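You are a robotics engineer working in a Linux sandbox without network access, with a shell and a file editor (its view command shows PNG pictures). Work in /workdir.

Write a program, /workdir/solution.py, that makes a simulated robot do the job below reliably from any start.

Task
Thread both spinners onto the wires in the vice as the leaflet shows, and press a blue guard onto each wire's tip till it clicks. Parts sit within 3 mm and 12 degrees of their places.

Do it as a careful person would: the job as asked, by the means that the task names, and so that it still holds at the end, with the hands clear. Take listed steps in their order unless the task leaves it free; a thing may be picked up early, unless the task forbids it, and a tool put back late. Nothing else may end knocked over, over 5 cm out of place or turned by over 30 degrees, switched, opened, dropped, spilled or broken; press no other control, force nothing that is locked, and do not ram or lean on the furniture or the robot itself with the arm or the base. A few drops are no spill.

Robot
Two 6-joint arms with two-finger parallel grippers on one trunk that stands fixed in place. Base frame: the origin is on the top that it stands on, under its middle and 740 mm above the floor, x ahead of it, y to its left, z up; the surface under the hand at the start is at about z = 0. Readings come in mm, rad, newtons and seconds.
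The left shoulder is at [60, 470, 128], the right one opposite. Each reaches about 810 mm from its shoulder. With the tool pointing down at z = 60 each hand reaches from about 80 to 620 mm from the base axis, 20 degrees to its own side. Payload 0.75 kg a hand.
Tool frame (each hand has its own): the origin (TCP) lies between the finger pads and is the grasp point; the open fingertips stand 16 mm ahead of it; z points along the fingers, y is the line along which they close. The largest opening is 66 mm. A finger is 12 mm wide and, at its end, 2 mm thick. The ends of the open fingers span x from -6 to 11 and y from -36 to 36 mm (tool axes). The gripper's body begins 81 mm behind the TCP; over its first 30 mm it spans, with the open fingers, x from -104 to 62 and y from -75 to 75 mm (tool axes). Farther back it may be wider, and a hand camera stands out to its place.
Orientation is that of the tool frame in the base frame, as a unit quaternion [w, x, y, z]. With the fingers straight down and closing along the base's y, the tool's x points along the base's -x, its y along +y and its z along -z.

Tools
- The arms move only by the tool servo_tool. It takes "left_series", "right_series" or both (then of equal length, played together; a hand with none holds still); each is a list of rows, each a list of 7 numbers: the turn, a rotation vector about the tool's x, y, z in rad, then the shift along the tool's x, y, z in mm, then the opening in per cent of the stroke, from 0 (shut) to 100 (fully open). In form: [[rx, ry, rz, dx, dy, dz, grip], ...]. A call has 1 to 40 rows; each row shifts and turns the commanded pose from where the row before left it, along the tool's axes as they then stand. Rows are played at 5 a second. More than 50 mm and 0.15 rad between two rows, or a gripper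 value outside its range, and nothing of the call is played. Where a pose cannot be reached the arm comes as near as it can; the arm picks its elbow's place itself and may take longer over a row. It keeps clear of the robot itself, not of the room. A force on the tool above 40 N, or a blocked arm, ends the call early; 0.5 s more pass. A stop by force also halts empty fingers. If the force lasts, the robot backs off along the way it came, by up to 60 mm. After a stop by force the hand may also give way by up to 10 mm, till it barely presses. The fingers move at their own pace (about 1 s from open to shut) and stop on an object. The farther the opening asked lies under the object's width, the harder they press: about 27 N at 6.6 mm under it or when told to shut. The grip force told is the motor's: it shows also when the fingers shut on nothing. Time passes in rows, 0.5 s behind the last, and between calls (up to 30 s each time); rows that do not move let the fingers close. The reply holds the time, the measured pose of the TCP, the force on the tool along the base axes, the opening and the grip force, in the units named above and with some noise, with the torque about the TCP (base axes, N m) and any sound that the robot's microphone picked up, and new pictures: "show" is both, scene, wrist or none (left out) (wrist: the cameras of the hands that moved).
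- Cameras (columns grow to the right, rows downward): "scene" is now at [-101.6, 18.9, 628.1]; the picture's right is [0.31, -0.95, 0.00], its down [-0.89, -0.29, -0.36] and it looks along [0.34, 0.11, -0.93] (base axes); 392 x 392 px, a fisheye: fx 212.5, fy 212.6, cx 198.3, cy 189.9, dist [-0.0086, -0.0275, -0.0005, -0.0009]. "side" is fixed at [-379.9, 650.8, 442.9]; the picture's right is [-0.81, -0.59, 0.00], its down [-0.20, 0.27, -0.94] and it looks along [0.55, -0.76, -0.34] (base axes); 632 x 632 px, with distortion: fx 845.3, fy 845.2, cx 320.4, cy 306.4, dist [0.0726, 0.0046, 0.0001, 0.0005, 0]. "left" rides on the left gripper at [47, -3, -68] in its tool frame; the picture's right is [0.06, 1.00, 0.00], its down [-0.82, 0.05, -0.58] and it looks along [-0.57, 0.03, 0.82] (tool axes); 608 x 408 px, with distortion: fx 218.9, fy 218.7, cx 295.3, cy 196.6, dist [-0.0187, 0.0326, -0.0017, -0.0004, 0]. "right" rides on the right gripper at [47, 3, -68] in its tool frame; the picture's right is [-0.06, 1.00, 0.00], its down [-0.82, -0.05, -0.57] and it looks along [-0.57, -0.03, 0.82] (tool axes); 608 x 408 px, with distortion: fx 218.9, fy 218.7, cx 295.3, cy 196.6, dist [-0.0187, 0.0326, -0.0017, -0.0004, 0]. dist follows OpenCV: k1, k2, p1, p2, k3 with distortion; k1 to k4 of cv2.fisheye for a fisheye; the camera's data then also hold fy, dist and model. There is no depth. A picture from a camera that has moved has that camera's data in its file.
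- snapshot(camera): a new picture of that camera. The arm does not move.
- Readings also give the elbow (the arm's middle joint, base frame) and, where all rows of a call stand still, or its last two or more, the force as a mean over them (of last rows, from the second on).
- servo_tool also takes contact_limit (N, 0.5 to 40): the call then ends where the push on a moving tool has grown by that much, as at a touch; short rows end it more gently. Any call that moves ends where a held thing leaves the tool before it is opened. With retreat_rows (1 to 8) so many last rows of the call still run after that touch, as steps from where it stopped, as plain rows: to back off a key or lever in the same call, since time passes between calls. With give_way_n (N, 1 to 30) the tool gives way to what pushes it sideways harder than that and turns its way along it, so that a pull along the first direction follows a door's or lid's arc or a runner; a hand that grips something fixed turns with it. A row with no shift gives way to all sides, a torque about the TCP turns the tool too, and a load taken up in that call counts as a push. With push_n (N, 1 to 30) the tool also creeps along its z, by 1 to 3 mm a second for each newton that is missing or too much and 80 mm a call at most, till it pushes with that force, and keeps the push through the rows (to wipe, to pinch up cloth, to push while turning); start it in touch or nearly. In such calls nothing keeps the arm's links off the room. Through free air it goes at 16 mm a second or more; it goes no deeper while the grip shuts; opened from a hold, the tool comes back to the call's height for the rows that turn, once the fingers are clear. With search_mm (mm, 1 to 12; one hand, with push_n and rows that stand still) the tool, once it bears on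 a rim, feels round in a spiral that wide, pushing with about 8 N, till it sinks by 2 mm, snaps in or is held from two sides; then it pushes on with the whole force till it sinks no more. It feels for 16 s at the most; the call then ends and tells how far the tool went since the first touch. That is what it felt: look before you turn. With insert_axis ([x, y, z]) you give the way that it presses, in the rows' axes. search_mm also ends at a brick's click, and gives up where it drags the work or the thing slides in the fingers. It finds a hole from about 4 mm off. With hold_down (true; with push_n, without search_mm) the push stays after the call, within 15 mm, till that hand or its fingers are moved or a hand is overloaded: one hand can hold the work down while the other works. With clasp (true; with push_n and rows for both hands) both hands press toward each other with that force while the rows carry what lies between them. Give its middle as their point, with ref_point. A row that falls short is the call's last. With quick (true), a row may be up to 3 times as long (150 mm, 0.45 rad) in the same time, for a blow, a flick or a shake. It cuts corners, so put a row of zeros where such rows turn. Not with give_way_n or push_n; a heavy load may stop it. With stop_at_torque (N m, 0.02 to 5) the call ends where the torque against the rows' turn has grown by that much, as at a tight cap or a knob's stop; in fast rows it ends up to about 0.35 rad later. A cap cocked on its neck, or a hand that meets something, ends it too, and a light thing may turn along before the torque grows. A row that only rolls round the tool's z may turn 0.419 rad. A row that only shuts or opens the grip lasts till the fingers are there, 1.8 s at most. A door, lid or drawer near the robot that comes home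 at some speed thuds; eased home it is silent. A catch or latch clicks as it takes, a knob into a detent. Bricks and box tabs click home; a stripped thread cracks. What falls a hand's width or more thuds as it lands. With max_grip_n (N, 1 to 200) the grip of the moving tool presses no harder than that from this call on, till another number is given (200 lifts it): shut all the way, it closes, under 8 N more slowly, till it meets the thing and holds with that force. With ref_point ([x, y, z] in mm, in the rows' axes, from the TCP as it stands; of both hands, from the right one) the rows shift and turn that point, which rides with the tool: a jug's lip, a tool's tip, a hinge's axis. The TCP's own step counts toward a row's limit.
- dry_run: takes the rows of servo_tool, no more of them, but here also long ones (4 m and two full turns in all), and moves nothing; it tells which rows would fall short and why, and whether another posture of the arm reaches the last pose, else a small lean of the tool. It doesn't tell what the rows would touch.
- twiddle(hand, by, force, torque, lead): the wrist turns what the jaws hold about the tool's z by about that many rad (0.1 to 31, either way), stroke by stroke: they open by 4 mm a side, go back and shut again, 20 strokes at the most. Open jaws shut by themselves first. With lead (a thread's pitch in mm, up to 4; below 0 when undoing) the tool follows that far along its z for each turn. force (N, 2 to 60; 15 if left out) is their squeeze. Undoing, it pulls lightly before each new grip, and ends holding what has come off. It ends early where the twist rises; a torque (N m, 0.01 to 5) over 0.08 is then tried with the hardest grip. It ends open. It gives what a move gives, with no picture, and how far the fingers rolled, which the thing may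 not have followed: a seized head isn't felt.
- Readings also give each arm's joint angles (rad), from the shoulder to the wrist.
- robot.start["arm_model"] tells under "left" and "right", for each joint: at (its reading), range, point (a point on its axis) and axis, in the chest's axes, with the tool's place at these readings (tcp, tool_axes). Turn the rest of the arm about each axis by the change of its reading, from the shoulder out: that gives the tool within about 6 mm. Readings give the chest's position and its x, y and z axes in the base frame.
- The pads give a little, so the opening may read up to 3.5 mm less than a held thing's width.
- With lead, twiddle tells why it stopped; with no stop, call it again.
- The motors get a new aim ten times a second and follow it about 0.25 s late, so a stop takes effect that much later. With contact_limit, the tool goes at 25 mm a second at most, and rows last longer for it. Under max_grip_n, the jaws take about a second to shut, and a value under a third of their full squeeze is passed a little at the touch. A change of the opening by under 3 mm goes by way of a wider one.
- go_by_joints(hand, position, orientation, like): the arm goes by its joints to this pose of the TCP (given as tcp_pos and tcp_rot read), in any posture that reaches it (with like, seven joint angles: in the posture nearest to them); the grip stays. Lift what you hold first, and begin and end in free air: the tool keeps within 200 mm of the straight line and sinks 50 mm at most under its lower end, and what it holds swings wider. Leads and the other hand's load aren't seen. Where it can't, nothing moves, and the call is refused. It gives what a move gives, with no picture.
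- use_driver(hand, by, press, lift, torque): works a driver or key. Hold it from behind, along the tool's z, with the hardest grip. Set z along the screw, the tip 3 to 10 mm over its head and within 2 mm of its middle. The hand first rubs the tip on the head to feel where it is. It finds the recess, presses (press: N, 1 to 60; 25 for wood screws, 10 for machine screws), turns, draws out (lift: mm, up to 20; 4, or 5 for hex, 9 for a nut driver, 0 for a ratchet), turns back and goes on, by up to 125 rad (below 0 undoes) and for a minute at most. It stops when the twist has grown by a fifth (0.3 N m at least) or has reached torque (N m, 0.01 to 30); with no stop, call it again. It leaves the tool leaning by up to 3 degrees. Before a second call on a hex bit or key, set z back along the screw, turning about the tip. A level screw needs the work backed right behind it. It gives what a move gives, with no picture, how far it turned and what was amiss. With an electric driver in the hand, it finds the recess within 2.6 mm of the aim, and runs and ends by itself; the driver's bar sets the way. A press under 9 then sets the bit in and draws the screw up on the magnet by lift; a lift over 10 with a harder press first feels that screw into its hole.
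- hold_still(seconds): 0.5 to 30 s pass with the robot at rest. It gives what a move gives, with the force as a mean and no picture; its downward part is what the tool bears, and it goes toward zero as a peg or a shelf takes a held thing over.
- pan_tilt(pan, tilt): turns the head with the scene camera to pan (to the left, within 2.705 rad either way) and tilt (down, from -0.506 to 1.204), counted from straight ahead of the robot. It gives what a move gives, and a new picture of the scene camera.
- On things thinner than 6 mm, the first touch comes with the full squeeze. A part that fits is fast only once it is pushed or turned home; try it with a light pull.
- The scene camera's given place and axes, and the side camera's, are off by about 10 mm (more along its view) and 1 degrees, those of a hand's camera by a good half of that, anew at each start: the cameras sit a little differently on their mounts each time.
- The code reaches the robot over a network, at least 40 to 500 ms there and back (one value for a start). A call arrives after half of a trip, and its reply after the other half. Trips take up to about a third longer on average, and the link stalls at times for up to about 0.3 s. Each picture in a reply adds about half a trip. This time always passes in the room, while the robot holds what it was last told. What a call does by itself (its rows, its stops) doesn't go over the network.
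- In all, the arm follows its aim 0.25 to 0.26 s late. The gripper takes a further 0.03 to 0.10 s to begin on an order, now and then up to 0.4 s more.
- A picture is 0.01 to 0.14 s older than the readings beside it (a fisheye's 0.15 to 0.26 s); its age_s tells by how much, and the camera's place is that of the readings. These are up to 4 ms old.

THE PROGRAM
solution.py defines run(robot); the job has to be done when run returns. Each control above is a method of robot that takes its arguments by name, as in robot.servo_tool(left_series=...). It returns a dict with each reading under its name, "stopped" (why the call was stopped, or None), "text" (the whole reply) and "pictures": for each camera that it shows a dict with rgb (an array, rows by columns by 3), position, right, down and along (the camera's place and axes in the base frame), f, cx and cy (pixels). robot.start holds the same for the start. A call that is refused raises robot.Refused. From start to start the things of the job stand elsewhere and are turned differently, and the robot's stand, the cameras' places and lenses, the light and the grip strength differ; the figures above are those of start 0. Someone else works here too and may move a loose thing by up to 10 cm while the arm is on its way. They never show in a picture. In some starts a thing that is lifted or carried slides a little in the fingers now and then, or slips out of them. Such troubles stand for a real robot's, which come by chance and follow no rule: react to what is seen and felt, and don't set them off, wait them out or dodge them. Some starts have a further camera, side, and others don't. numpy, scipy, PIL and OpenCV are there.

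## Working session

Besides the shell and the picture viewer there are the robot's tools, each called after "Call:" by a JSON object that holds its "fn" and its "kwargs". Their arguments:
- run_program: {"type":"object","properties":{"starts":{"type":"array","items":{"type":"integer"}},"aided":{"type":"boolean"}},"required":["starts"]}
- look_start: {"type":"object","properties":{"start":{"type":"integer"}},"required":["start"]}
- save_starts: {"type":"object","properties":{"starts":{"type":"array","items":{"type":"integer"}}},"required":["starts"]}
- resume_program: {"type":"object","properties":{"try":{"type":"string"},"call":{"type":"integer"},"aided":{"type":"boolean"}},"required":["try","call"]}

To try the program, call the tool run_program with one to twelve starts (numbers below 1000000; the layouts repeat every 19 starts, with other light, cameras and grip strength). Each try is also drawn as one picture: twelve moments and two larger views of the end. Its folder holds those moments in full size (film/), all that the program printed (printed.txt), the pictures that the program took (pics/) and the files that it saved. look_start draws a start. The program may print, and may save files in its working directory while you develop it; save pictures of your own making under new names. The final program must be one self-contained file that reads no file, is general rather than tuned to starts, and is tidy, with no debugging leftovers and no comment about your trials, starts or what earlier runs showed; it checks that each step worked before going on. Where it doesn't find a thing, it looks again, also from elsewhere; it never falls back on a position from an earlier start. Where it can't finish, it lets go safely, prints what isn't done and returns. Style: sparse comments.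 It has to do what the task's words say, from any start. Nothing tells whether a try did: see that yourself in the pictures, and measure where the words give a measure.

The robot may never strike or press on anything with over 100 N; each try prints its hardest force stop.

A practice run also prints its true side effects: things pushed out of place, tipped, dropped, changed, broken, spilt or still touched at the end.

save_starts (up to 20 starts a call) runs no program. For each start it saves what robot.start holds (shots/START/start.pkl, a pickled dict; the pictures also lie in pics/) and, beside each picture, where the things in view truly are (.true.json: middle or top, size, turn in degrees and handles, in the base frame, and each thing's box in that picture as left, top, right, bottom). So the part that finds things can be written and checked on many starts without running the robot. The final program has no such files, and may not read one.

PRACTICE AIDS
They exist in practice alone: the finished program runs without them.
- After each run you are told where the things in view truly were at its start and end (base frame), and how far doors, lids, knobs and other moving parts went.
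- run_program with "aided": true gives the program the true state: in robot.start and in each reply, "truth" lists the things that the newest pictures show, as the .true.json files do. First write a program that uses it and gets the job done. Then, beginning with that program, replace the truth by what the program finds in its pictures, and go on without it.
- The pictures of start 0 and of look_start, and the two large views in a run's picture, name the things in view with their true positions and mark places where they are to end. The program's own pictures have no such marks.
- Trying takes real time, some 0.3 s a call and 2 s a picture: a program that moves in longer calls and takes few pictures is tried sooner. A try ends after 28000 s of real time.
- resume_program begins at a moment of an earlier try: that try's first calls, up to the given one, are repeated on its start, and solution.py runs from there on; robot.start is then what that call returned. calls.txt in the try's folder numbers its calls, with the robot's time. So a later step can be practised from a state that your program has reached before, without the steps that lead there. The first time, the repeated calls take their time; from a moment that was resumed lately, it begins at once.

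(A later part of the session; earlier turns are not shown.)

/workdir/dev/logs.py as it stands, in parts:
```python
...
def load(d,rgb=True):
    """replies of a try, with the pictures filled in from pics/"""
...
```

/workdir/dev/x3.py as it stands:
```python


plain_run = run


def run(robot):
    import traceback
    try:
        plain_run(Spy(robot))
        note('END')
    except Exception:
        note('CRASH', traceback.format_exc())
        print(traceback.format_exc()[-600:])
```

Call:
{"fn": "run_program", "kwargs": {"starts": [400,401,402,403,404,405,406,407,408,409], "aided": false}}

```text
start 400: the program ran to its end; ended at 1144 s after 408 calls; force stops 0; side effects: none; picture: runs/031_start400/film.png
truly, at the start (base frame, mm): red sleeve middle [362.0, -34.0, 9.0], turned 34.0 degrees; black bead middle [243.0, 149.0, 22.0], turned -90.0 degrees; brass spinner body middle [94.0, -185.0, 13.0], turned 148.0 degrees; yellow bead middle [295.0, 89.0, 22.0], turned -90.0 degrees; brass bell weight middle [345.0, -243.0, 7.0], turned 166.0 degrees; red bead middle [191.0, 149.0, 22.0], turned -90.0 degrees; silver twin blade middle [145.0, -207.0, 15.0], turned 34.0 degrees; red bead middle [295.0, 209.0, 22.0], turned -90.0 degrees; green sleeve middle [396.0, -130.0, 9.0], turned 96.0 degrees; white bead middle [243.0, 89.0, 22.0], turned -90.0 degrees; silver spinner body middle [153.0, -259.0, 19.0], turned 54.0 degrees; orange bead middle [295.0, 149.0, 22.0], turned -90.0 degrees; yellow bead middle [191.0, 89.0, 22.0], turned -90.0 degrees; brass twin blade middle [142.0, -325.0, 15.0], turned 152.0 degrees; black bead middle [243.0, 209.0, 22.0], turned -90.0 degrees; blue tip guard middle [290.0, -158.0, 17.0],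 turned 85.0 degrees
truly, at the end (base frame, mm): red sleeve middle [170.0, -1.0, 76.0], turned 146.0 degrees; black bead middle [170.0, -101.0, 153.0], turned 135.0 degrees; brass spinner body middle [170.0, 0.0, 108.0], turned -87.0 degrees; yellow bead middle [170.0, -101.0, 131.0], turned 0.0 degrees; brass bell weight middle [170.0, 0.0, 138.0], turned -63.0 degrees; red bead middle [170.0, 0.0, 149.0], turned 106.0 degrees; silver twin blade middle [170.0, 0.0, 161.0], turned 91.0 degrees; red bead middle [170.0, -1.0, 172.0], turned 15.0 degrees; green sleeve middle [170.0, -101.0, 76.0], turned -179.0 degrees; white bead middle [171.0, -101.0, 90.0], turned -8.0 degrees; silver spinner body middle [170.0, -101.0, 105.0], turned 140.0 degrees; orange bead middle [170.0, -102.0, 120.0], turned 60.0 degrees; yellow bead middle [170.0, -1.0, 126.0], turned 1.0 degrees; brass twin blade middle [170.0, -101.0, 142.0], turned 91.0 degrees; black bead middle [171.0, -1.0, 90.0], turned 106.0 degrees; blue tip guard middle [170.0, -1.0, 192.0], turned -74.0 degrees
Both spinners are threaded and their guards have clicked home.

start 401: the program ran to its end; ended at 1232 s after 430 calls; force stops 0; side effects: none; picture: runs/031_start401/film.png
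truly, at the start (base frame, mm): red sleeve middle [186.0, -241.0, 18.0], turned 31.0 degrees; black bead middle [243.0, 149.0, 22.0], turned -90.0 degrees; brass spinner body middle [282.0, -242.0, 22.0], turned -125.0 degrees; yellow bead middle [295.0, 89.0, 22.0], turned -90.0 degrees; brass bell weight middle [254.0, -160.0, 16.0], turned -32.0 degrees; red bead middle [191.0, 149.0, 22.0], turned -90.0 degrees; silver twin blade middle [183.0, -336.0, 15.0], turned 134.0 degrees; red bead middle [295.0, 209.0, 22.0], turned -90.0 degrees; green sleeve middle [332.0, -269.0, 9.0], turned -63.0 degrees; white bead middle [243.0, 89.0, 22.0], turned -90.0 degrees; silver spinner body middle [126.0, -308.0, 19.0], turned -50.0 degrees; orange bead middle [295.0, 149.0, 22.0], turned -90.0 degrees; yellow bead middle [191.0, 89.0, 22.0], turned -90.0 degrees; brass twin blade middle [315.0, -306.0, 15.0], turned -164.0 degrees; black bead middle [243.0, 209.0, 22.0], turned -90.0 degrees; blue tip guard middle [265.0, -111.0, 17.0], turned 51.0 degrees
truly, at the end (base frame, mm): red sleeve middle [170.0, 0.0, 76.0], turned -44.0 degrees; black bead middle [171.0, -1.0, 90.0], turned 30.0 degrees; brass spinner body middle [170.0, -1.0, 108.0], turned 144.0 degrees; yellow bead middle [171.0, -101.0, 131.0], turned -1.0 degrees; brass bell weight middle [170.0, -1.0, 138.0], turned -143.0 degrees; red bead middle [170.0, -1.0, 149.0], turned -11.0 degrees; silver twin blade middle [170.0, -2.0, 161.0], turned -89.0 degrees; red bead middle [170.0, -1.0, 172.0], turned 120.0 degrees; green sleeve middle [171.0, -101.0, 76.0], turned 65.0 degrees; white bead middle [170.0, -101.0, 90.0], turned -176.0 degrees; silver spinner body middle [170.0, -100.0, 105.0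], turned 112.0 degrees; orange bead middle [170.0, -101.0, 120.0], turned 105.0 degrees; yellow bead middle [170.0, -1.0, 126.0], turned 164.0 degrees; brass twin blade middle [170.0, -102.0, 142.0], turned -89.0 degrees; black bead middle [170.0, -101.0, 153.0], turned 88.0 degrees; blue tip guard middle [170.0, -1.0, 192.0], turned -161.0 degrees
Both spinners are threaded and their guards have clicked home.

start 402: the program ran to its end; ended at 1047 s after 427 calls; force stops 0; side effects: none; picture: runs/031_start402/film.png
truly, at the start (base frame, mm): red sleeve middle [139.0, 59.0, 18.0], turned -51.0 degrees; black bead middle [243.0, 149.0, 22.0], turned -90.0 degrees; brass spinner body middle [162.0, 120.0, 22.0], turned -87.0 degrees; yellow bead middle [295.0, 89.0, 22.0], turned -90.0 degrees; brass bell weight middle [73.0, -68.0, 7.0], turned 166.0 degrees; red bead middle [191.0, 149.0, 22.0], turned -90.0 degrees; silver twin blade middle [143.0, -296.0, 15.0], turned 107.0 degrees; red bead middle [295.0, 209.0, 22.0], turned -90.0 degrees; green sleeve middle [225.0, -47.0, 18.0], turned -166.0 degrees; white bead middle [243.0, 89.0, 22.0], turned -90.0 degrees; silver spinner body middle [310.0, -94.0, 19.0], turned -75.0 degrees; orange bead middle [295.0, 149.0, 22.0], turned -90.0 degrees; yellow bead middle [191.0, 89.0, 22.0], turned -90.0 degrees; brass twin blade middle [377.0, -219.0, 6.0], turned -39.0 degrees; black bead middle [243.0, 209.0, 22.0], turned -90.0 degrees; blue tip guard middle [340.0, -49.0, 8.0], turned 159.0 degrees
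truly, at the end (base frame, mm): red sleeve middle [170.0, 0.0, 76.0], turned 42.0 degrees; black bead middle [170.0, -1.0, 90.0], turned 118.0 degrees; brass spinner body middle [170.0, -1.0, 108.0], turned 101.0 degrees; yellow bead middle [170.0, -1.0, 126.0], turned 180.0 degrees; brass bell weight middle [170.0, -2.0, 138.0], turned -135.0 degrees; red bead middle [170.0, -1.0, 172.0], turned 44.0 degrees; silver twin blade middle [170.0, -2.0, 161.0], turned 91.0 degrees; red bead middle [170.0, -1.0, 149.0], turned 15.0 degrees; green sleeve middle [170.0, -102.0, 76.0], turned 30.0 degrees; white bead middle [170.0, -101.0, 90.0], turned 150.0 degrees; silver spinner body middle [170.0, -101.0, 105.0], turned 6.0 degrees; orange bead middle [170.0, -102.0, 120.0], turned 106.0 degrees; yellow bead middle [170.0, -101.0, 131.0], turned 6.0 degrees; brass twin blade middle [170.0, -102.0, 142.0], turned -89.0 degrees; black bead middle [170.0, -100.0, 153.0], turned 92.0 degrees; blue tip guard middle [170.0, -1.0, 192.0], turned 7.0 degrees
Both spinners are threaded and their guards have clicked home.

start 403: the program ran to its end; ended at 1045 s after 401 calls; force stops 0; side effects: none; picture: runs/031_start403/film.png
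truly, at the start (base frame, mm): red sleeve middle [343.0, -227.0, 9.0], turned 168.0 degrees; black bead middle [243.0, 149.0, 22.0], turned -90.0 degrees; brass spinner body middle [255.0, -339.0, 22.0], turned 124.0 degrees; yellow bead middle [295.0, 89.0, 22.0], turned -90.0 degrees; brass bell weight middle [135.0, -183.0, 16.0], turned -160.0 degrees; red bead middle [191.0, 149.0, 22.0], turned -90.0 degrees; silver twin blade middle [186.0, -351.0, 15.0], turned -97.0 degrees; red bead middle [295.0, 209.0, 22.0], turned -90.0 degrees; green sleeve middle [94.0, -99.0, 9.0], turned 122.0 degrees; white bead middle [243.0, 89.0, 22.0], turned -90.0 degrees; silver spinner body middle [323.0, 26.0, 19.0], turned -33.0 degrees; orange bead middle [295.0, 149.0, 22.0], turned -90.0 degrees; yellow bead middle [191.0, 89.0, 22.0], turned -90.0 degrees; brass twin blade middle [256.0, -235.0, 15.0], turned 129.0 degrees; black bead middle [243.0, 209.0, 22.0], turned -90.0 degrees; blue tip guard middle [351.0, -85.0, 8.0], turned 158.0 degrees
truly, at the end (base frame, mm): red sleeve middle [170.0, -1.0, 76.0], turned -73.0 degrees; black bead middle [170.0, -1.0, 90.0], turned 13.0 degrees; brass spinner body middle [170.0, -1.0, 108.0], turned 38.0 degrees; yellow bead middle [170.0, -101.0, 131.0], turned -4.0 degrees; brass bell weight middle [170.0, 0.0, 138.0], turned 95.0 degrees; red bead middle [170.0, -1.0, 172.0], turned 61.0 degrees; silver twin blade middle [170.0, -1.0, 161.0], turned 91.0 degrees; red bead middle [170.0, -1.0, 149.0], turned 104.0 degrees; green sleeve middle [170.0, -101.0, 76.0], turned -146.0 degrees; white bead middle [170.0, -101.0, 90.0], turned -8.0 degrees; silver spinner body middle [170.0, -101.0, 105.0], turned 53.0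 degrees; orange bead middle [170.0, -102.0, 120.0], turned 144.0 degrees; yellow bead middle [170.0, -1.0, 126.0], turned 0.0 degrees; brass twin blade middle [170.0, -101.0, 142.0], turned -90.0 degrees; black bead middle [169.0, -101.0, 153.0], turned 0.0 degrees; blue tip guard middle [170.0, -101.0, 173.0], turned -66.0 degrees
Both spinners are threaded and their guards have clicked home.

start 404: the program ran to its end; ended at 1032 s after 426 calls; force stops 0; side effects: none; picture: runs/031_start404/film.png
truly, at the start (base frame, mm): red sleeve middle [388.0, -174.0, 9.0], turned 121.0 degrees; black bead middle [293.0, 149.0, 22.0], turned -90.0 degrees; brass spinner body middle [187.0, -296.0, 22.0], turned -20.0 degrees; yellow bead middle [345.0, 89.0, 22.0], turned -90.0 degrees; brass bell weight middle [325.0, -267.0, 16.0], turned 151.0 degrees; red bead middle [241.0, 149.0, 22.0], turned -90.0 degrees; silver twin blade middle [256.0, -232.0, 15.0], turned 103.0 degrees; red bead middle [345.0, 209.0, 22.0], turned -90.0 degrees; green sleeve middle [215.0, -311.0, 18.0], turned 14.0 degrees; white bead middle [293.0, 89.0, 22.0], turned -90.0 degrees; silver spinner body middle [448.0, -259.0, 10.0], turned -136.0 degrees; orange bead middle [345.0, 149.0, 22.0], turned -90.0 degrees; yellow bead middle [241.0, 89.0, 22.0], turned -90.0 degrees; brass twin blade middle [429.0, -190.0, 6.0], turned -56.0 degrees; black bead middle [293.0, 209.0, 22.0], turned -90.0 degrees; blue tip guard middle [422.0, 88.0, 8.0], turned -126.0 degrees
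truly, at the end (base frame, mm): red sleeve middle [220.0, -1.0, 76.0], turned -136.0 degrees; black bead middle [220.0, -1.0, 90.0], turned -16.0 degrees; brass spinner body middle [220.0, 0.0, 108.0], turned 110.0 degrees; yellow bead middle [220.0, -101.0, 131.0], turned -4.0 degrees; brass bell weight middle [220.0, 0.0, 138.0], turned 22.0 degrees; red bead middle [220.0, -1.0, 149.0], turned 75.0 degrees; silver twin blade middle [220.0, -1.0, 161.0], turned -89.0 degrees; red bead middle [220.0, -1.0, 172.0], turned 135.0 degrees; green sleeve middle [220.0, -101.0, 76.0], turned -160.0 degrees; white bead middle [220.0, -102.0, 90.0], turned -16.0 degrees; silver spinner body middle [220.0, -101.0, 105.0], turned -53.0 degrees; orange bead middle [220.0, -101.0, 120.0], turned 164.0 degrees; yellow bead middle [220.0, -1.0, 126.0], turned 45.0 degrees; brass twin blade middle [220.0, -101.0, 142.0], turned -89.0 degrees; black bead middle [221.0, -101.0, 153.0], turned 135.0 degrees; blue tip guard middle [220.0, -1.0, 192.0], turned 99.0 degrees
Both spinners are threaded and their guards have clicked home.

start 405: the program ran to its end; ended at 1076 s after 419 calls; force stops 0; side effects: none; picture: runs/031_start405/film.png
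truly, at the start (base frame, mm): red sleeve middle [323.0, -371.0, 5.0], turned 34.0 degrees; black bead middle [243.0, 149.0, 22.0], turned -90.0 degrees; brass spinner body middle [314.0, -23.0, 22.0], turned -11.0 degrees; yellow bead middle [295.0, 89.0, 22.0], turned -90.0 degrees; brass bell weight middle [340.0, -136.0, 7.0], turned -153.0 degrees; red bead middle [191.0, 149.0, 22.0], turned -90.0 degrees; silver twin blade middle [132.0, -303.0, 15.0], turned 34.0 degrees; red bead middle [295.0, 209.0, 22.0], turned -90.0 degrees; green sleeve middle [391.0, -219.0, 9.0], turned 127.0 degrees; white bead middle [243.0, 89.0, 22.0], turned -90.0 degrees; silver spinner body middle [136.0, -235.0, 19.0], turned 86.0 degrees; orange bead middle [295.0, 149.0, 22.0], turned -90.0 degrees; yellow bead middle [191.0, 89.0, 22.0], turned -90.0 degrees; brass twin blade middle [391.0, -111.0, 6.0], turned -67.0 degrees; black bead middle [243.0, 209.0, 22.0], turned -90.0 degrees; blue tip guard middle [147.0, -201.0, 17.0], turned 132.0 degrees
truly, at the end (base frame, mm): red sleeve middle [170.0, -1.0, 76.0], turned 123.0 degrees; black bead middle [170.0, -1.0, 90.0], turned 106.0 degrees; brass spinner body middle [170.0, -1.0, 108.0], turned -79.0 degrees; yellow bead middle [170.0, -1.0, 126.0], turned 0.0 degrees; brass bell weight middle [170.0, -1.0, 138.0], turned -52.0 degrees; red bead middle [170.0, -1.0, 149.0], turned 105.0 degrees; silver twin blade middle [171.0, -1.0, 161.0], turned -90.0 degrees; red bead middle [170.0, -2.0, 172.0], turned 0.0 degrees; green sleeve middle [170.0, -101.0, 76.0], turned -104.0 degrees; white bead middle [170.0, -102.0, 90.0], turned 149.0 degrees; silver spinner body middle [169.0, -101.0, 105.0], turned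 -172.0 degrees; orange bead middle [170.0, -101.0, 120.0], turned 150.0 degrees; yellow bead middle [170.0, -100.0, 131.0], turned 5.0 degrees; brass twin blade middle [170.0, -101.0, 142.0], turned -89.0 degrees; black bead middle [170.0, -101.0, 153.0], turned 15.0 degrees; blue tip guard middle [170.0, -1.0, 192.0], turned 14.0 degrees
Both spinners are threaded and their guards have clicked home.

start 406: the program ran to its end; ended at 1307 s after 444 calls; force stops 0; side effects: none; picture: runs/031_start406/film.png
truly, at the start (base frame, mm): red sleeve middle [373.0, -22.0, 9.0], turned -80.0 degrees; black bead middle [243.0, 149.0, 22.0], turned -90.0 degrees; brass spinner body middle [378.0, -326.0, 13.0], turned -58.0 degrees; yellow bead middle [295.0, 89.0, 22.0], turned -90.0 degrees; brass bell weight middle [382.0, -109.0, 7.0], turned 23.0 degrees; red bead middle [191.0, 149.0, 22.0], turned -90.0 degrees; silver twin blade middle [312.0, -131.0, 15.0], turned -179.0 degrees; red bead middle [295.0, 209.0, 22.0], turned -90.0 degrees; green sleeve middle [97.0, -25.0, 9.0], turned 64.0 degrees; white bead middle [243.0, 89.0, 22.0], turned -90.0 degrees; silver spinner body middle [231.0, -19.0, 19.0], turned 154.0 degrees; orange bead middle [295.0, 149.0, 22.0], turned -90.0 degrees; yellow bead middle [191.0, 89.0, 22.0], turned -90.0 degrees; brass twin blade middle [160.0, -346.0, 15.0], turned 12.0 degrees; black bead middle [243.0, 209.0, 22.0], turned -90.0 degrees; blue tip guard middle [351.0, 203.0, 8.0], turned 150.0 degrees
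truly, at the end (base frame, mm): red sleeve middle [170.0, -1.0, 76.0], turned 62.0 degrees; black bead middle [170.0, -1.0, 90.0], turned 61.0 degrees; brass spinner body middle [170.0, 0.0, 108.0], turned 80.0 degrees; yellow bead middle [170.0, -1.0, 126.0], turned 137.0 degrees; brass bell weight middle [170.0, 0.0, 138.0], turned 111.0 degrees; red bead middle [170.0, 0.0, 149.0], turned 14.0 degrees; silver twin blade middle [170.0, -1.0, 161.0], turned 91.0 degrees; red bead middle [170.0, -1.0, 172.0], turned 105.0 degrees; green sleeve middle [170.0, -100.0, 76.0], turned -159.0 degrees; white bead middle [170.0, -101.0, 90.0], turned 142.0 degrees; silver spinner body middle [170.0, -101.0, 105.0], turned 158.0 degrees; orange bead middle [170.0, -101.0, 120.0], turned 150.0 degrees; yellow bead middle [170.0, -101.0, 131.0], turned 8.0 degrees; brass twin blade middle [170.0, -100.0, 142.0], turned -89.0 degrees; black bead middle [170.0, -101.0, 153.0], turned 162.0 degrees; blue tip guard middle [170.0, -101.0, 173.0], turned 46.0 degrees
Trying again: the silver body is no longer where it was
Both spinners are threaded and their guards have clicked home.

start 407: the program ran to its end; ended at 1309 s after 433 calls; force stops 0; side effects: none; picture: runs/031_start407/film.png
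truly, at the start (base frame, mm): red sleeve middle [341.0, -45.0, 5.0], turned 83.0 degrees; black bead middle [243.0, 149.0, 22.0], turned -90.0 degrees; brass spinner body middle [341.0, -383.0, 6.0], turned -116.0 degrees; yellow bead middle [295.0, 89.0, 22.0], turned -90.0 degrees; brass bell weight middle [100.0, -42.0, 7.0], turned 83.0 degrees; red bead middle [191.0, 149.0, 22.0], turned -90.0 degrees; silver twin blade middle [349.0, 125.0, 6.0], turned 50.0 degrees; red bead middle [295.0, 209.0, 22.0], turned -90.0 degrees; green sleeve middle [261.0, -57.0, 18.0], turned 29.0 degrees; white bead middle [243.0, 89.0, 22.0], turned -90.0 degrees; silver spinner body middle [371.0, -31.0, 10.0], turned 45.0 degrees; orange bead middle [295.0, 149.0, 22.0], turned -90.0 degrees; yellow bead middle [191.0, 89.0, 22.0], turned -90.0 degrees; brass twin blade middle [316.0, -312.0, 15.0], turned -46.0 degrees; black bead middle [243.0, 209.0, 22.0], turned -90.0 degrees; blue tip guard middle [290.0, 37.0, 17.0], turned 73.0 degrees
truly, at the end (base frame, mm): red sleeve middle [170.0, -1.0, 76.0], turned -135.0 degrees; black bead middle [170.0, -1.0, 90.0], turned 0.0 degrees; brass spinner body middle [170.0, -2.0, 108.0], turned 173.0 degrees; yellow bead middle [170.0, -101.0, 131.0], turned -7.0 degrees; brass bell weight middle [170.0, 0.0, 138.0], turned -98.0 degrees; red bead middle [170.0, -1.0, 172.0], turned 105.0 degrees; silver twin blade middle [170.0, -1.0, 161.0], turned -89.0 degrees; red bead middle [170.0, -1.0, 149.0], turned 76.0 degrees; green sleeve middle [170.0, -101.0, 76.0], turned -89.0 degrees; white bead middle [170.0, -101.0, 90.0], turned 173.0 degrees; silver spinner body middle [170.0, -101.0, 105.0], turned 137.0 degrees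; orange bead middle [170.0, -101.0, 120.0], turned 149.0 degrees; yellow bead middle [170.0, -1.0, 126.0], turned 0.0 degrees; brass twin blade middle [171.0, -101.0, 142.0], turned -90.0 degrees; black bead middle [170.0, -102.0, 153.0], turned 91.0 degrees; blue tip guard middle [170.0, -101.0, 173.0], turned -126.0 degrees
Both spinners are threaded and their guards have clicked home.

start 408: the program ran to its end; ended at 1633 s after 627 calls; force stops 0; side effects: none; picture: runs/031_start408/film.png
truly, at the start (base frame, mm): red sleeve middle [191.0, -297.0, 5.0], turned 68.0 degrees; black bead middle [343.0, 149.0, 22.0], turned -90.0 degrees; brass spinner body middle [439.0, -368.0, 13.0], turned -53.0 degrees; yellow bead middle [395.0, 89.0, 22.0], turned -90.0 degrees; brass bell weight middle [295.0, -220.0, 16.0], turned 176.0 degrees; red bead middle [291.0, 149.0, 22.0], turned -90.0 degrees; silver twin blade middle [295.0, -359.0, 15.0], turned -178.0 degrees; red bead middle [395.0, 209.0, 22.0], turned -90.0 degrees; green sleeve middle [369.0, -97.0, 18.0], turned -163.0 degrees; white bead middle [343.0, 89.0, 22.0], turned -90.0 degrees; silver spinner body middle [192.0, -79.0, 10.0], turned 59.0 degrees; orange bead middle [395.0, 149.0, 22.0], turned -90.0 degrees; yellow bead middle [291.0, 89.0, 22.0], turned -90.0 degrees; brass twin blade middle [456.0, -204.0, 6.0], turned 94.0 degrees; black bead middle [343.0, 209.0, 22.0], turned -90.0 degrees; blue tip guard middle [206.0, -15.0, 6.0], turned 90.0 degrees
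truly, at the end (base frame, mm): red sleeve middle [270.0, -1.0, 76.0], turned 55.0 degrees; black bead middle [271.0, -101.0, 153.0], turned -120.0 degrees; brass spinner body middle [270.0, 0.0, 108.0], turned 131.0 degrees; yellow bead middle [270.0, -101.0, 131.0], turned 6.0 degrees; brass bell weight middle [270.0, -2.0, 138.0], turned 69.0 degrees; red bead middle [270.0, -1.0, 172.0], turned 135.0 degrees; silver twin blade middle [270.0, -1.0, 161.0], turned 91.0 degrees; red bead middle [270.0, 0.0, 149.0], turned 142.0 degrees; green sleeve middle [270.0, -100.0, 76.0], turned 127.0 degrees; white bead middle [270.0, -101.0, 90.0], turned 177.0 degrees; silver spinner body middle [270.0, -101.0, 105.0], turned 156.0 degrees; orange bead middle [270.0, -101.0, 120.0], turned -108.0 degrees; yellow bead middle [270.0, -1.0, 126.0], turned 37.0 degrees; brass twin blade middle [270.0, -101.0, 142.0], turned -89.0 degrees; black bead middle [270.0, -1.0, 90.0], turned 57.0 degrees; blue tip guard middle [270.0, -1.0, 192.0], turned -87.0 degrees
Trying again: the black bead missed the wire
Trying again: the black bead missed the wire
Trying again: stopped in row 29 (right hand): the held thing left the tool; the commanded pose is now the measured one
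Trying again: the black bead missed the wire
Trying again: the black bead missed the wire
Trying again: the black bead missed the wire
Trying again: the black bead missed the wire
Trying again: the red bead missed the wire
Both spinners are threaded and their guards have clicked home.

start 409: the program ran to its end; ended at 1171 s after 421 calls; force stops 0; side effects: none; picture: runs/031_start409/film.png
truly, at the start (base frame, mm): red sleeve middle [162.0, -217.0, 18.0], turned -61.0 degrees; black bead middle [243.0, 149.0, 22.0], turned -90.0 degrees; brass spinner body middle [266.0, 21.0, 22.0], turned -82.0 degrees; yellow bead middle [295.0, 89.0, 22.0], turned -90.0 degrees; brass bell weight middle [259.0, -88.0, 16.0], turned 108.0 degrees; red bead middle [191.0, 149.0, 22.0], turned -90.0 degrees; silver twin blade middle [287.0, 114.0, 15.0], turned 179.0 degrees; red bead middle [295.0, 209.0, 22.0], turned -90.0 degrees; green sleeve middle [310.0, -20.0, 18.0], turned -10.0 degrees; white bead middle [243.0, 89.0, 22.0], turned -90.0 degrees; silver spinner body middle [383.0, 37.0, 10.0], turned 121.0 degrees; orange bead middle [295.0, 149.0, 22.0], turned -90.0 degrees; yellow bead middle [191.0, 89.0, 22.0], turned -90.0 degrees; brass twin blade middle [174.0, -159.0, 15.0], turned -176.0 degrees; black bead middle [243.0, 209.0, 22.0], turned -90.0 degrees; blue tip guard middle [381.0, -208.0, 8.0], turned -125.0 degrees
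truly, at the end (base frame, mm): red sleeve middle [170.0, 0.0, 76.0], turned -141.0 degrees; black bead middle [170.0, 0.0, 90.0], turned 59.0 degrees; brass spinner body middle [170.0, 0.0, 108.0], turned 172.0 degrees; yellow bead middle [170.0, -101.0, 131.0], turned 0.0 degrees; brass bell weight middle [170.0, 0.0, 138.0], turned 3.0 degrees; red bead middle [170.0, -1.0, 149.0], turned 60.0 degrees; silver twin blade middle [170.0, -1.0, 161.0], turned 90.0 degrees; red bead middle [170.0, -1.0, 172.0], turned 60.0 degrees; green sleeve middle [170.0, -101.0, 76.0], turned 126.0 degrees; white bead middle [170.0, -101.0, 90.0], turned -173.0 degrees; silver spinner body middle [170.0, -101.0, 105.0], turned -158.0 degrees; orange bead middle [170.0, -101.0, 120.0], turned 105.0 degrees; yellow bead middle [170.0, -1.0, 126.0], turned 150.0 degrees; brass twin blade middle [171.0, -100.0, 142.0], turned -90.0 degrees; black bead middle [170.0, -100.0, 153.0], turned -180.0 degrees; blue tip guard middle [170.0, -101.0, 173.0], turned -37.0 degrees
Both spinners are threaded and their guards have clicked home.
```

```bash
cd /workdir; cmp solution.py data/keep/solution_031.py && cmp solution.py runs/031_start408/solution.py && echo "solution.py is the tested file"; ls runs | tail -3; ls runs/031_start408/pics | grep png | wc -l; export OMP_NUM_THREADS=1 OPENBLAS_NUM_THREADS=1; python3 - <<'EOF'
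import glob, json, numpy as np
ps=sorted(glob.glob('runs/031_start408/pics/*.json'), key=lambda p:int(p.split('/')[-1].split('_')[0]))
print(json.load(open(ps[10])))
out=[]
for p in ps:
    d=json.load(open(p)); n=p.split('/')[-1][:-5]
    pos=np.array(d['position']); al=np.array(d['along']); tip=pos+92*al
    w='L' if np.hypot(tip[0]-270,tip[1]+1)<30 and tip[2]>60 else 'S' if np.hypot(tip[0]-270,tip[1]+101)<30 and tip[2]>60 else '.'
    out.append(n.replace('_right','r').replace('_left','l')+(w if w!='.' else ''))
print(' '.join(out))
EOF
```

```text
solution.py is the tested file
031_start407
031_start408
031_start409
247
{'position': [192.3, 17.6, 336.0], 'right': [-0.6773, 0.7353, 0.025], 'down': [0.7169, 0.6521, 0.2466], 'along': [0.165, 0.1849, -0.9688], 'f': 218.9, 'cx': 295.3, 'cy': 196.6, 'fy': 218.7, 'dist': [-0.0187, 0.0326, -0.0017, -0.0004, 0], 'model': 'radial', 'age_s': 0.035}
000l 000_scene 000_side 000r 001_scene 008r 011r 013r 017l 020l 022l 023r 025r 026r 027r 029r 030r 031r 033r 034r 036l 037l 038l 040l 041l 042l 044l 045l 047l 050r 051r 053r 055r 059r 066rL 070rL 071rL 073rL 078rL 081r 084r 093rS 097rS 098rS 100rS 106r 108l 112l 119lL 124lL 125lL 126lL 129lL 130l 139r 141r 142r 145l 149l 157lL 163lL 165lL 166lL 167lL 170lL 173l 182r 183r 185r 186r 190r 197rL 203r 204r 207r 208r 210l 211l 212l 213l 215l 216l 217l 218l 220l 223l 229lL 238lL 239lL 240lL 243lL 244lL 248lL 249lL 250lL 253lL 254l 263r 264r 265r 266r 268r 275rL 277rL 279rL 280rL 281rL 284rL 285rL 293rL 294rL 297rL 299r 305r 307r 309r 310r 312r 318rL 320rL 321rL 322rL 327r 329r 331r 338rS 341rS 342rS 343rS 347r 348r 351r 357rL 366rL 367rL 368rL 373r 374r 375r 376r 379r 382r 389rS 393rS 396rS 397rS 398rS 402r 404l 406l 412lL 416lL 417lL 418lL 423l 424l 427l 433lS 438lS 439lS 440lS 445l 447r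 450r 457rL 461rL 462rL 463rL 469r 471r 473r 479rS 482rS 483rS 484rS 488r 490l 494l 500lL 504lL 508lL 512lL 513lL 514lL 517lL 518l 526r 527r 528r 529r 532r 538rL 541rL 542rL 543rL 548r 549r 550r 552r 554r 557r 563rS 565rS 566rS 567rS 572r 573r 574r 575r 576r 578r 584rL 588rL 589rL 590rL 594r 597l 600l 606lS 608lS 609lS 610lS 614l 615l 618l 624lL 627lL 628lL 629lL 633l 636r 639r 645rS 648rS 649rS 657r 658r 659r 660r 661r 663r 669rL 673rL 674rL 683rL 684rL 685rS
```

```bash
cd /workdir; export OMP_NUM_THREADS=1 OPENBLAS_NUM_THREADS=1; python3 - <<'EOF'
import cv2, numpy as np, glob
ns=[112,119,124,125,126,129,149,157,163,165,166,167,170,190,197,223,229,238,239,240,243,244,248,249,250,253,268,275,277,279,280,281,284,285,293,294,297,312,318,320,321,322]
tiles=[]
for n in ns:
    p=glob.glob('runs/031_start408/pics/%03d_*.png'%n)[0]; im=cv2.imread(p)
    c=im[135:235,250:350].astype(np.float32); c=255*(c/255)**0.7
    t=cv2.resize(c.astype(np.uint8),(200,200),interpolation=cv2.INTER_CUBIC); cv2.putText(t,p.split('/')[-1][:5],(3,14),0,0.5,(0,255,255),1); tiles.append(t)
cv2.imwrite('v/a.png',np.vstack([np.hstack(tiles[i:i+7]) for i in range(0,42,7)]))
EOF
```

```text
(no output)
```

View /workdir/v/a.png

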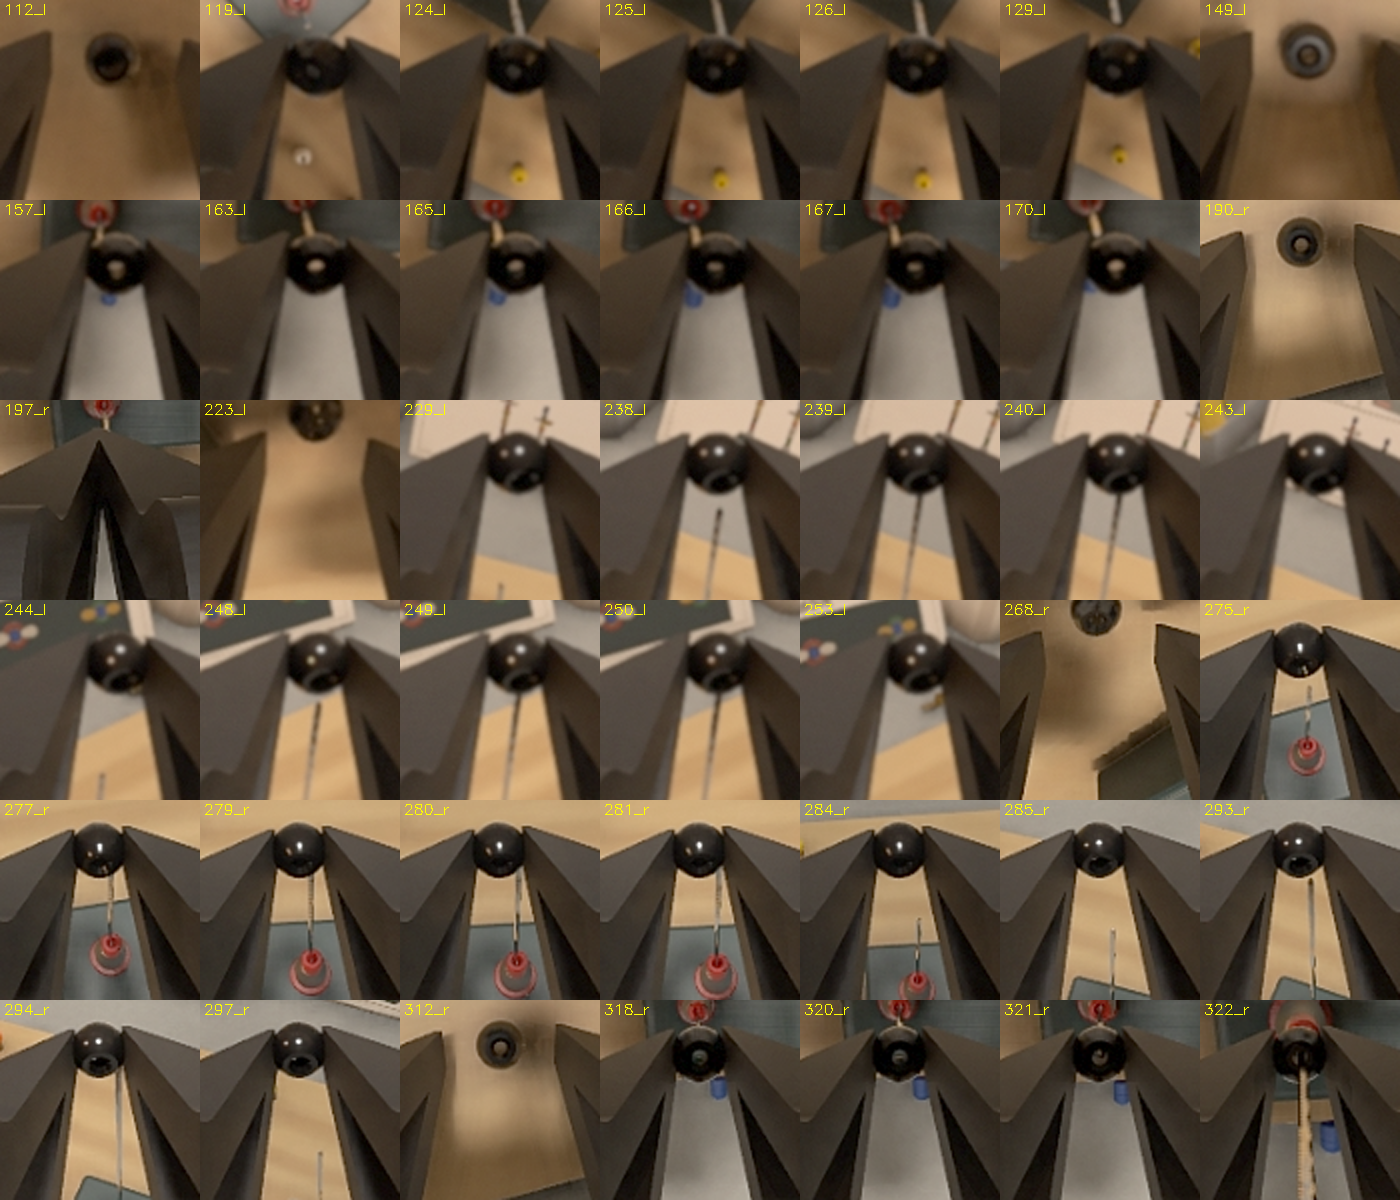

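```bash
cd /workdir; dev/build.sh dev/spy.py dev/x3.py; grep -n "note(\|keep(" src/k_job.py src/e_parts.py src/g_hand.py | cut -c1-210; cat dev/t3.py
```

```text
src/k_job.py:53:        note('found', [(p.name, None if p.T is None else p.T[:3, 3].round()) for p in self.parts if p.T is None or p.views and p.views[0] in views])
src/k_job.py:82:        note('inspect', part.name, share, gap(part.T, before))
src/k_job.py:98:        note('PICK', part.name, hand.name, 'lean', np.degrees(np.arctan2(grasp.choice[1][2, 0], -grasp.choice[1][2, 2])), 'cost', grasp.cost, grasp.opening, grasp.short, grasp.threads)
src/k_job.py:121:        note('down', miss, gap(inverse(view.slack) @ hand.pose(), grasp.tool))
src/k_job.py:123:        note('shut', hand.width, grasp.width, gap(inverse(view.slack) @ hand.pose(), grasp.tool))
src/k_job.py:154:        note('  force', reply[hand.name + '_wrist_force'])
src/k_job.py:169:            note('over tip', miss)
src/k_job.py:179:            note('entered', miss)
src/k_job.py:189:            note('low', T[:3, 3] - wire.at(low)[:3, 3], low)
src/k_job.py:200:            note('PRESS', hand.pose(hand.goal)[:3, 3] - hand.pose()[:3, 3], carry(hand.pose(), part.grip[:3, 3]), reply[hand.name + '_wrist_force'], hand.width)
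src/k_job.py:227:            note('on wire', part.name, share, T[:3, 3] - wire.at(seat)[:3, 3], np.degrees(heading_of(T)), part.takes(part.tint([view], T)))
src/k_job.py:278:                        note('SET DOWN', part.name, T[:3, 3], T[2, 2])
src/k_job.py:306:            note('TROUBLE', trouble)
src/e_parts.py:174:        note('recheck', self.name, share, gap(T, self.T), int(view.matched))
src/e_parts.py:192:        note('held', self.name, share, gap(inverse(view.tool) @ T, self.taken), int(view.matched))
src/e_parts.py:204:            note('  SLID', better, handicap, gap(inverse(view.tool) @ moved, self.taken))
src/e_parts.py:239:        note('  rest', self.name, [(round(float(f[1]), 2), int(np.degrees(np.arccos(np.clip(f[0][2, 2], -1, 1))))) for f in sorted(found, key=lambda f: -f[1])[:4]]) if loose < 4 else 0
src/g_hand.py:85:        keep(T=view.T, tool=view.tool, q=q, hand=self.name, width=self.width, matched=view.matched, load=self.load and (self.load.name, self.load.grip), sum=int(np.sum(picture['rgb'], dtype=np.
src/g_hand.py:211:            note('approach', miss, 1e3 * (goal - self.q))
from dev.ti import *
for run in sorted(os.path.basename(d) for d in glob.glob('runs/02[2346]_*')):
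    L,D=looks(run); K=inverse(kit0(L)); lines=open('runs/%s/notes.txt'%run).read().split('\n'); idx=0; prev=0; kn=0; loose=0
    for a,b in zip(lines,lines[1:]):
        if ' PICK ' in a: idx=0; prev=0; kn=0
        if 'TROUBLE' in a: kn=1
        if ' held ' in a and 'bead' in a:
            n=int(a.split()[0]); name=' '.join(a.split()[3:5]); s=float(a.split()[5]); idx+=1
            if 'SLID' in b:
                x=[float(v) for v in re.findall(r'-?\d+\.?\d*',b.split('SLID')[1])]; ang=np.linalg.norm(x[5:8])
                nx=[m for m in sorted(D) if m>n and D[m]['load']][:1]
                if ang>.15 and nx and n in D:
                    est=D[n]['tool']@D[nx[0]]['load'][1]; old=D[n]['tool']@D[n]['load'][1]; tl=lambda T:np.degrees(np.arccos(abs(T[2,2]).clip(0,1)))
                    c=[t for t in truths(L,K,n,n+1) if t['name']==name and np.linalg.norm(t['p']-est[:3,3])<6]
                    print(run[:3],run[9:],n,name,'view',idx,'knocked' if kn else '','prev %.2f share %.2f -> %.2f ang %.2f'%(prev,s,x[0],ang),'old %d est %d true'%(tl(old),tl(est)),[min(t['tilt'],180-t['tilt']) for t in c])
                s=x[0]
            prev=s
```

Call:
{"fn": "run_program", "kwargs": {"starts": [408,300,303,319], "aided": true}}

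```text
start 408: the program ran to its end; ended at 1251 s after 485 calls; force stops 0; side effects: none; picture: runs/032_start408/film.png
truly, at the start (base frame, mm): red sleeve middle [191.0, -297.0, 5.0], turned 68.0 degrees; black bead middle [343.0, 149.0, 22.0], turned -90.0 degrees; brass spinner body middle [439.0, -368.0, 13.0], turned -53.0 degrees; yellow bead middle [395.0, 89.0, 22.0], turned -90.0 degrees; brass bell weight middle [295.0, -220.0, 16.0], turned 176.0 degrees; red bead middle [291.0, 149.0, 22.0], turned -90.0 degrees; silver twin blade middle [295.0, -359.0, 15.0], turned -178.0 degrees; red bead middle [395.0, 209.0, 22.0], turned -90.0 degrees; green sleeve middle [369.0, -97.0, 18.0], turned -163.0 degrees; white bead middle [343.0, 89.0, 22.0], turned -90.0 degrees; silver spinner body middle [192.0, -79.0, 10.0], turned 59.0 degrees; orange bead middle [395.0, 149.0, 22.0], turned -90.0 degrees; yellow bead middle [291.0, 89.0, 22.0], turned -90.0 degrees; brass twin blade middle [456.0, -204.0, 6.0], turned 94.0 degrees; black bead middle [343.0, 209.0, 22.0], turned -90.0 degrees; blue tip guard middle [206.0, -15.0, 6.0], turned 90.0 degrees
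truly, at the end (base frame, mm): red sleeve middle [270.0, -1.0, 76.0], turned 128.0 degrees; black bead middle [270.0, -100.0, 153.0], turned -120.0 degrees; brass spinner body middle [270.0, -1.0, 108.0], turned 109.0 degrees; yellow bead middle [270.0, 0.0, 126.0], turned -1.0 degrees; brass bell weight middle [270.0, 0.0, 138.0], turned 68.0 degrees; red bead middle [270.0, 0.0, 172.0], turned 113.0 degrees; silver twin blade middle [270.0, 0.0, 161.0], turned 91.0 degrees; red bead middle [270.0, 0.0, 149.0], turned 0.0 degrees; green sleeve middle [270.0, -101.0, 76.0], turned -12.0 degrees; white bead middle [270.0, -101.0, 90.0], turned -85.0 degrees; silver spinner body middle [271.0, -100.0, 105.0], turned 142.0 degrees; orange bead middle [270.0, -100.0, 120.0], turned -110.0 degrees; yellow bead middle [270.0, -101.0, 131.0], turned 1.0 degrees; brass twin blade middle [271.0, -100.0, 142.0], turned -89.0 degrees; black bead middle [270.0, -1.0, 90.0], turned 0.0 degrees; blue tip guard middle [270.0, -1.0, 192.0], turned -87.0 degrees
Trying again: the green sleeve is no longer where it was
Trying again: the white bead missed the wire
Trying again: the white bead is no longer where it was
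Both spinners are threaded and their guards have clicked home.

start 300: the program ran to its end; ended at 1144 s after 462 calls; force stops 0; side effects: none; picture: runs/032_start300/film.png
truly, at the start (base frame, mm): red sleeve middle [176.0, -318.0, 18.0], turned 64.0 degrees; black bead middle [293.0, 149.0, 22.0], turned -90.0 degrees; brass spinner body middle [441.0, -212.0, 13.0], turned 25.0 degrees; yellow bead middle [345.0, 89.0, 22.0], turned -90.0 degrees; brass bell weight middle [260.0, -162.0, 16.0], turned -23.0 degrees; red bead middle [241.0, 149.0, 22.0], turned -90.0 degrees; silver twin blade middle [212.0, -272.0, 15.0], turned 23.0 degrees; red bead middle [345.0, 209.0, 22.0], turned -90.0 degrees; green sleeve middle [360.0, -67.0, 18.0], turned 53.0 degrees; white bead middle [293.0, 89.0, 22.0], turned -90.0 degrees; silver spinner body middle [393.0, -73.0, 10.0], turned -77.0 degrees; orange bead middle [345.0, 149.0, 22.0], turned -90.0 degrees; yellow bead middle [241.0, 89.0, 22.0], turned -90.0 degrees; brass twin blade middle [426.0, -142.0, 6.0], turned 30.0 degrees; black bead middle [293.0, 209.0, 22.0], turned -90.0 degrees; blue tip guard middle [173.0, 212.0, 17.0], turned 60.0 degrees
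truly, at the end (base frame, mm): red sleeve middle [220.0, -1.0, 76.0], turned -157.0 degrees; black bead middle [220.0, -2.0, 90.0], turned 4.0 degrees; brass spinner body middle [220.0, -1.0, 108.0], turned 177.0 degrees; yellow bead middle [221.0, -101.0, 131.0], turned -1.0 degrees; brass bell weight middle [220.0, 0.0, 138.0], turned -161.0 degrees; red bead middle [221.0, -1.0, 149.0], turned 45.0 degrees; silver twin blade middle [220.0, -1.0, 161.0], turned -90.0 degrees; red bead middle [220.0, -1.0, 172.0], turned 75.0 degrees; green sleeve middle [220.0, -101.0, 76.0], turned 142.0 degrees; white bead middle [220.0, -100.0, 90.0], turned -137.0 degrees; silver spinner body middle [221.0, -101.0, 105.0], turned 11.0 degrees; orange bead middle [220.0, -102.0, 120.0], turned 149.0 degrees; yellow bead middle [221.0, 0.0, 126.0], turned 0.0 degrees; brass twin blade middle [220.0, -102.0, 142.0], turned 91.0 degrees; black bead middle [220.0, -101.0, 153.0], turned -105.0 degrees; blue tip guard middle [220.0, -101.0, 173.0], turned -82.0 degrees
Both spinners are threaded and their guards have clicked home.

start 303: the program ran to its end; ended at 1172 s after 445 calls; force stops 0; side effects: none; picture: runs/032_start303/film.png
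truly, at the start (base frame, mm): red sleeve middle [391.0, -237.0, 9.0], turned -85.0 degrees; black bead middle [243.0, 149.0, 22.0], turned -90.0 degrees; brass spinner body middle [363.0, 11.0, 13.0], turned 134.0 degrees; yellow bead middle [295.0, 89.0, 22.0], turned -90.0 degrees; brass bell weight middle [372.0, -327.0, 7.0], turned 124.0 degrees; red bead middle [191.0, 149.0, 22.0], turned -90.0 degrees; silver twin blade middle [296.0, 16.0, 15.0], turned -99.0 degrees; red bead middle [295.0, 209.0, 22.0], turned -90.0 degrees; green sleeve middle [290.0, -59.0, 18.0], turned 124.0 degrees; white bead middle [243.0, 89.0, 22.0], turned -90.0 degrees; silver spinner body middle [383.0, 57.0, 10.0], turned 110.0 degrees; orange bead middle [295.0, 149.0, 22.0], turned -90.0 degrees; yellow bead middle [191.0, 89.0, 22.0], turned -90.0 degrees; brass twin blade middle [190.0, -375.0, 6.0], turned 156.0 degrees; black bead middle [243.0, 209.0, 22.0], turned -90.0 degrees; blue tip guard middle [367.0, -107.0, 8.0], turned 152.0 degrees
truly, at the end (base frame, mm): red sleeve middle [170.0, -1.0, 76.0], turned 53.0 degrees; black bead middle [169.0, -1.0, 90.0], turned 31.0 degrees; brass spinner body middle [170.0, -2.0, 108.0], turned -106.0 degrees; yellow bead middle [170.0, -101.0, 131.0], turned 0.0 degrees; brass bell weight middle [170.0, -2.0, 138.0], turned -96.0 degrees; red bead middle [170.0, -1.0, 172.0], turned 75.0 degrees; silver twin blade middle [170.0, -2.0, 161.0], turned -89.0 degrees; red bead middle [170.0, -2.0, 149.0], turned 30.0 degrees; green sleeve middle [170.0, -101.0, 76.0], turned -133.0 degrees; white bead middle [170.0, -101.0, 90.0], turned -171.0 degrees; silver spinner body middle [170.0, -101.0, 105.0], turned -171.0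 degrees; orange bead middle [171.0, -101.0, 120.0], turned 105.0 degrees; yellow bead middle [171.0, -1.0, 126.0], turned 10.0 degrees; brass twin blade middle [169.0, -101.0, 142.0], turned -92.0 degrees; black bead middle [170.0, -100.0, 153.0], turned 65.0 degrees; blue tip guard middle [170.0, -101.0, 173.0], turned -124.0 degrees
Both spinners are threaded and their guards have clicked home.

start 319: the program ran to its end; ended at 1143 s after 472 calls; force stops 0; side effects: none; picture: runs/032_start319/film.png
truly, at the start (base frame, mm): red sleeve middle [176.0, -318.0, 18.0], turned 64.0 degrees; black bead middle [293.0, 149.0, 22.0], turned -90.0 degrees; brass spinner body middle [441.0, -212.0, 13.0], turned 25.0 degrees; yellow bead middle [345.0, 89.0, 22.0], turned -90.0 degrees; brass bell weight middle [260.0, -162.0, 16.0], turned -23.0 degrees; red bead middle [241.0, 149.0, 22.0], turned -90.0 degrees; silver twin blade middle [212.0, -272.0, 15.0], turned 23.0 degrees; red bead middle [345.0, 209.0, 22.0], turned -90.0 degrees; green sleeve middle [360.0, -67.0, 18.0], turned 53.0 degrees; white bead middle [293.0, 89.0, 22.0], turned -90.0 degrees; silver spinner body middle [393.0, -73.0, 10.0], turned -77.0 degrees; orange bead middle [345.0, 149.0, 22.0], turned -90.0 degrees; yellow bead middle [241.0, 89.0, 22.0], turned -90.0 degrees; brass twin blade middle [426.0, -142.0, 6.0], turned 30.0 degrees; black bead middle [293.0, 209.0, 22.0], turned -90.0 degrees; blue tip guard middle [173.0, 212.0, 17.0], turned 60.0 degrees
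truly, at the end (base frame, mm): red sleeve middle [221.0, -1.0, 76.0], turned -157.0 degrees; black bead middle [221.0, -101.0, 153.0], turned -45.0 degrees; brass spinner body middle [220.0, -1.0, 108.0], turned 159.0 degrees; yellow bead middle [220.0, -1.0, 126.0], turned 0.0 degrees; brass bell weight middle [221.0, -1.0, 138.0], turned -127.0 degrees; red bead middle [220.0, -2.0, 149.0], turned 31.0 degrees; silver twin blade middle [221.0, -1.0, 161.0], turned -89.0 degrees; red bead middle [220.0, -2.0, 172.0], turned 78.0 degrees; green sleeve middle [220.0, -101.0, 76.0], turned -3.0 degrees; white bead middle [220.0, -101.0, 90.0], turned -168.0 degrees; silver spinner body middle [220.0, -101.0, 105.0], turned 11.0 degrees; orange bead middle [221.0, -101.0, 120.0], turned -157.0 degrees; yellow bead middle [220.0, -101.0, 131.0], turned 5.0 degrees; brass twin blade middle [220.0, -102.0, 142.0], turned 91.0 degrees; black bead middle [220.0, -2.0, 90.0], turned 0.0 degrees; blue tip guard middle [220.0, -101.0, 173.0], turned -90.0 degrees
Both spinners are threaded and their guards have clicked home.
```

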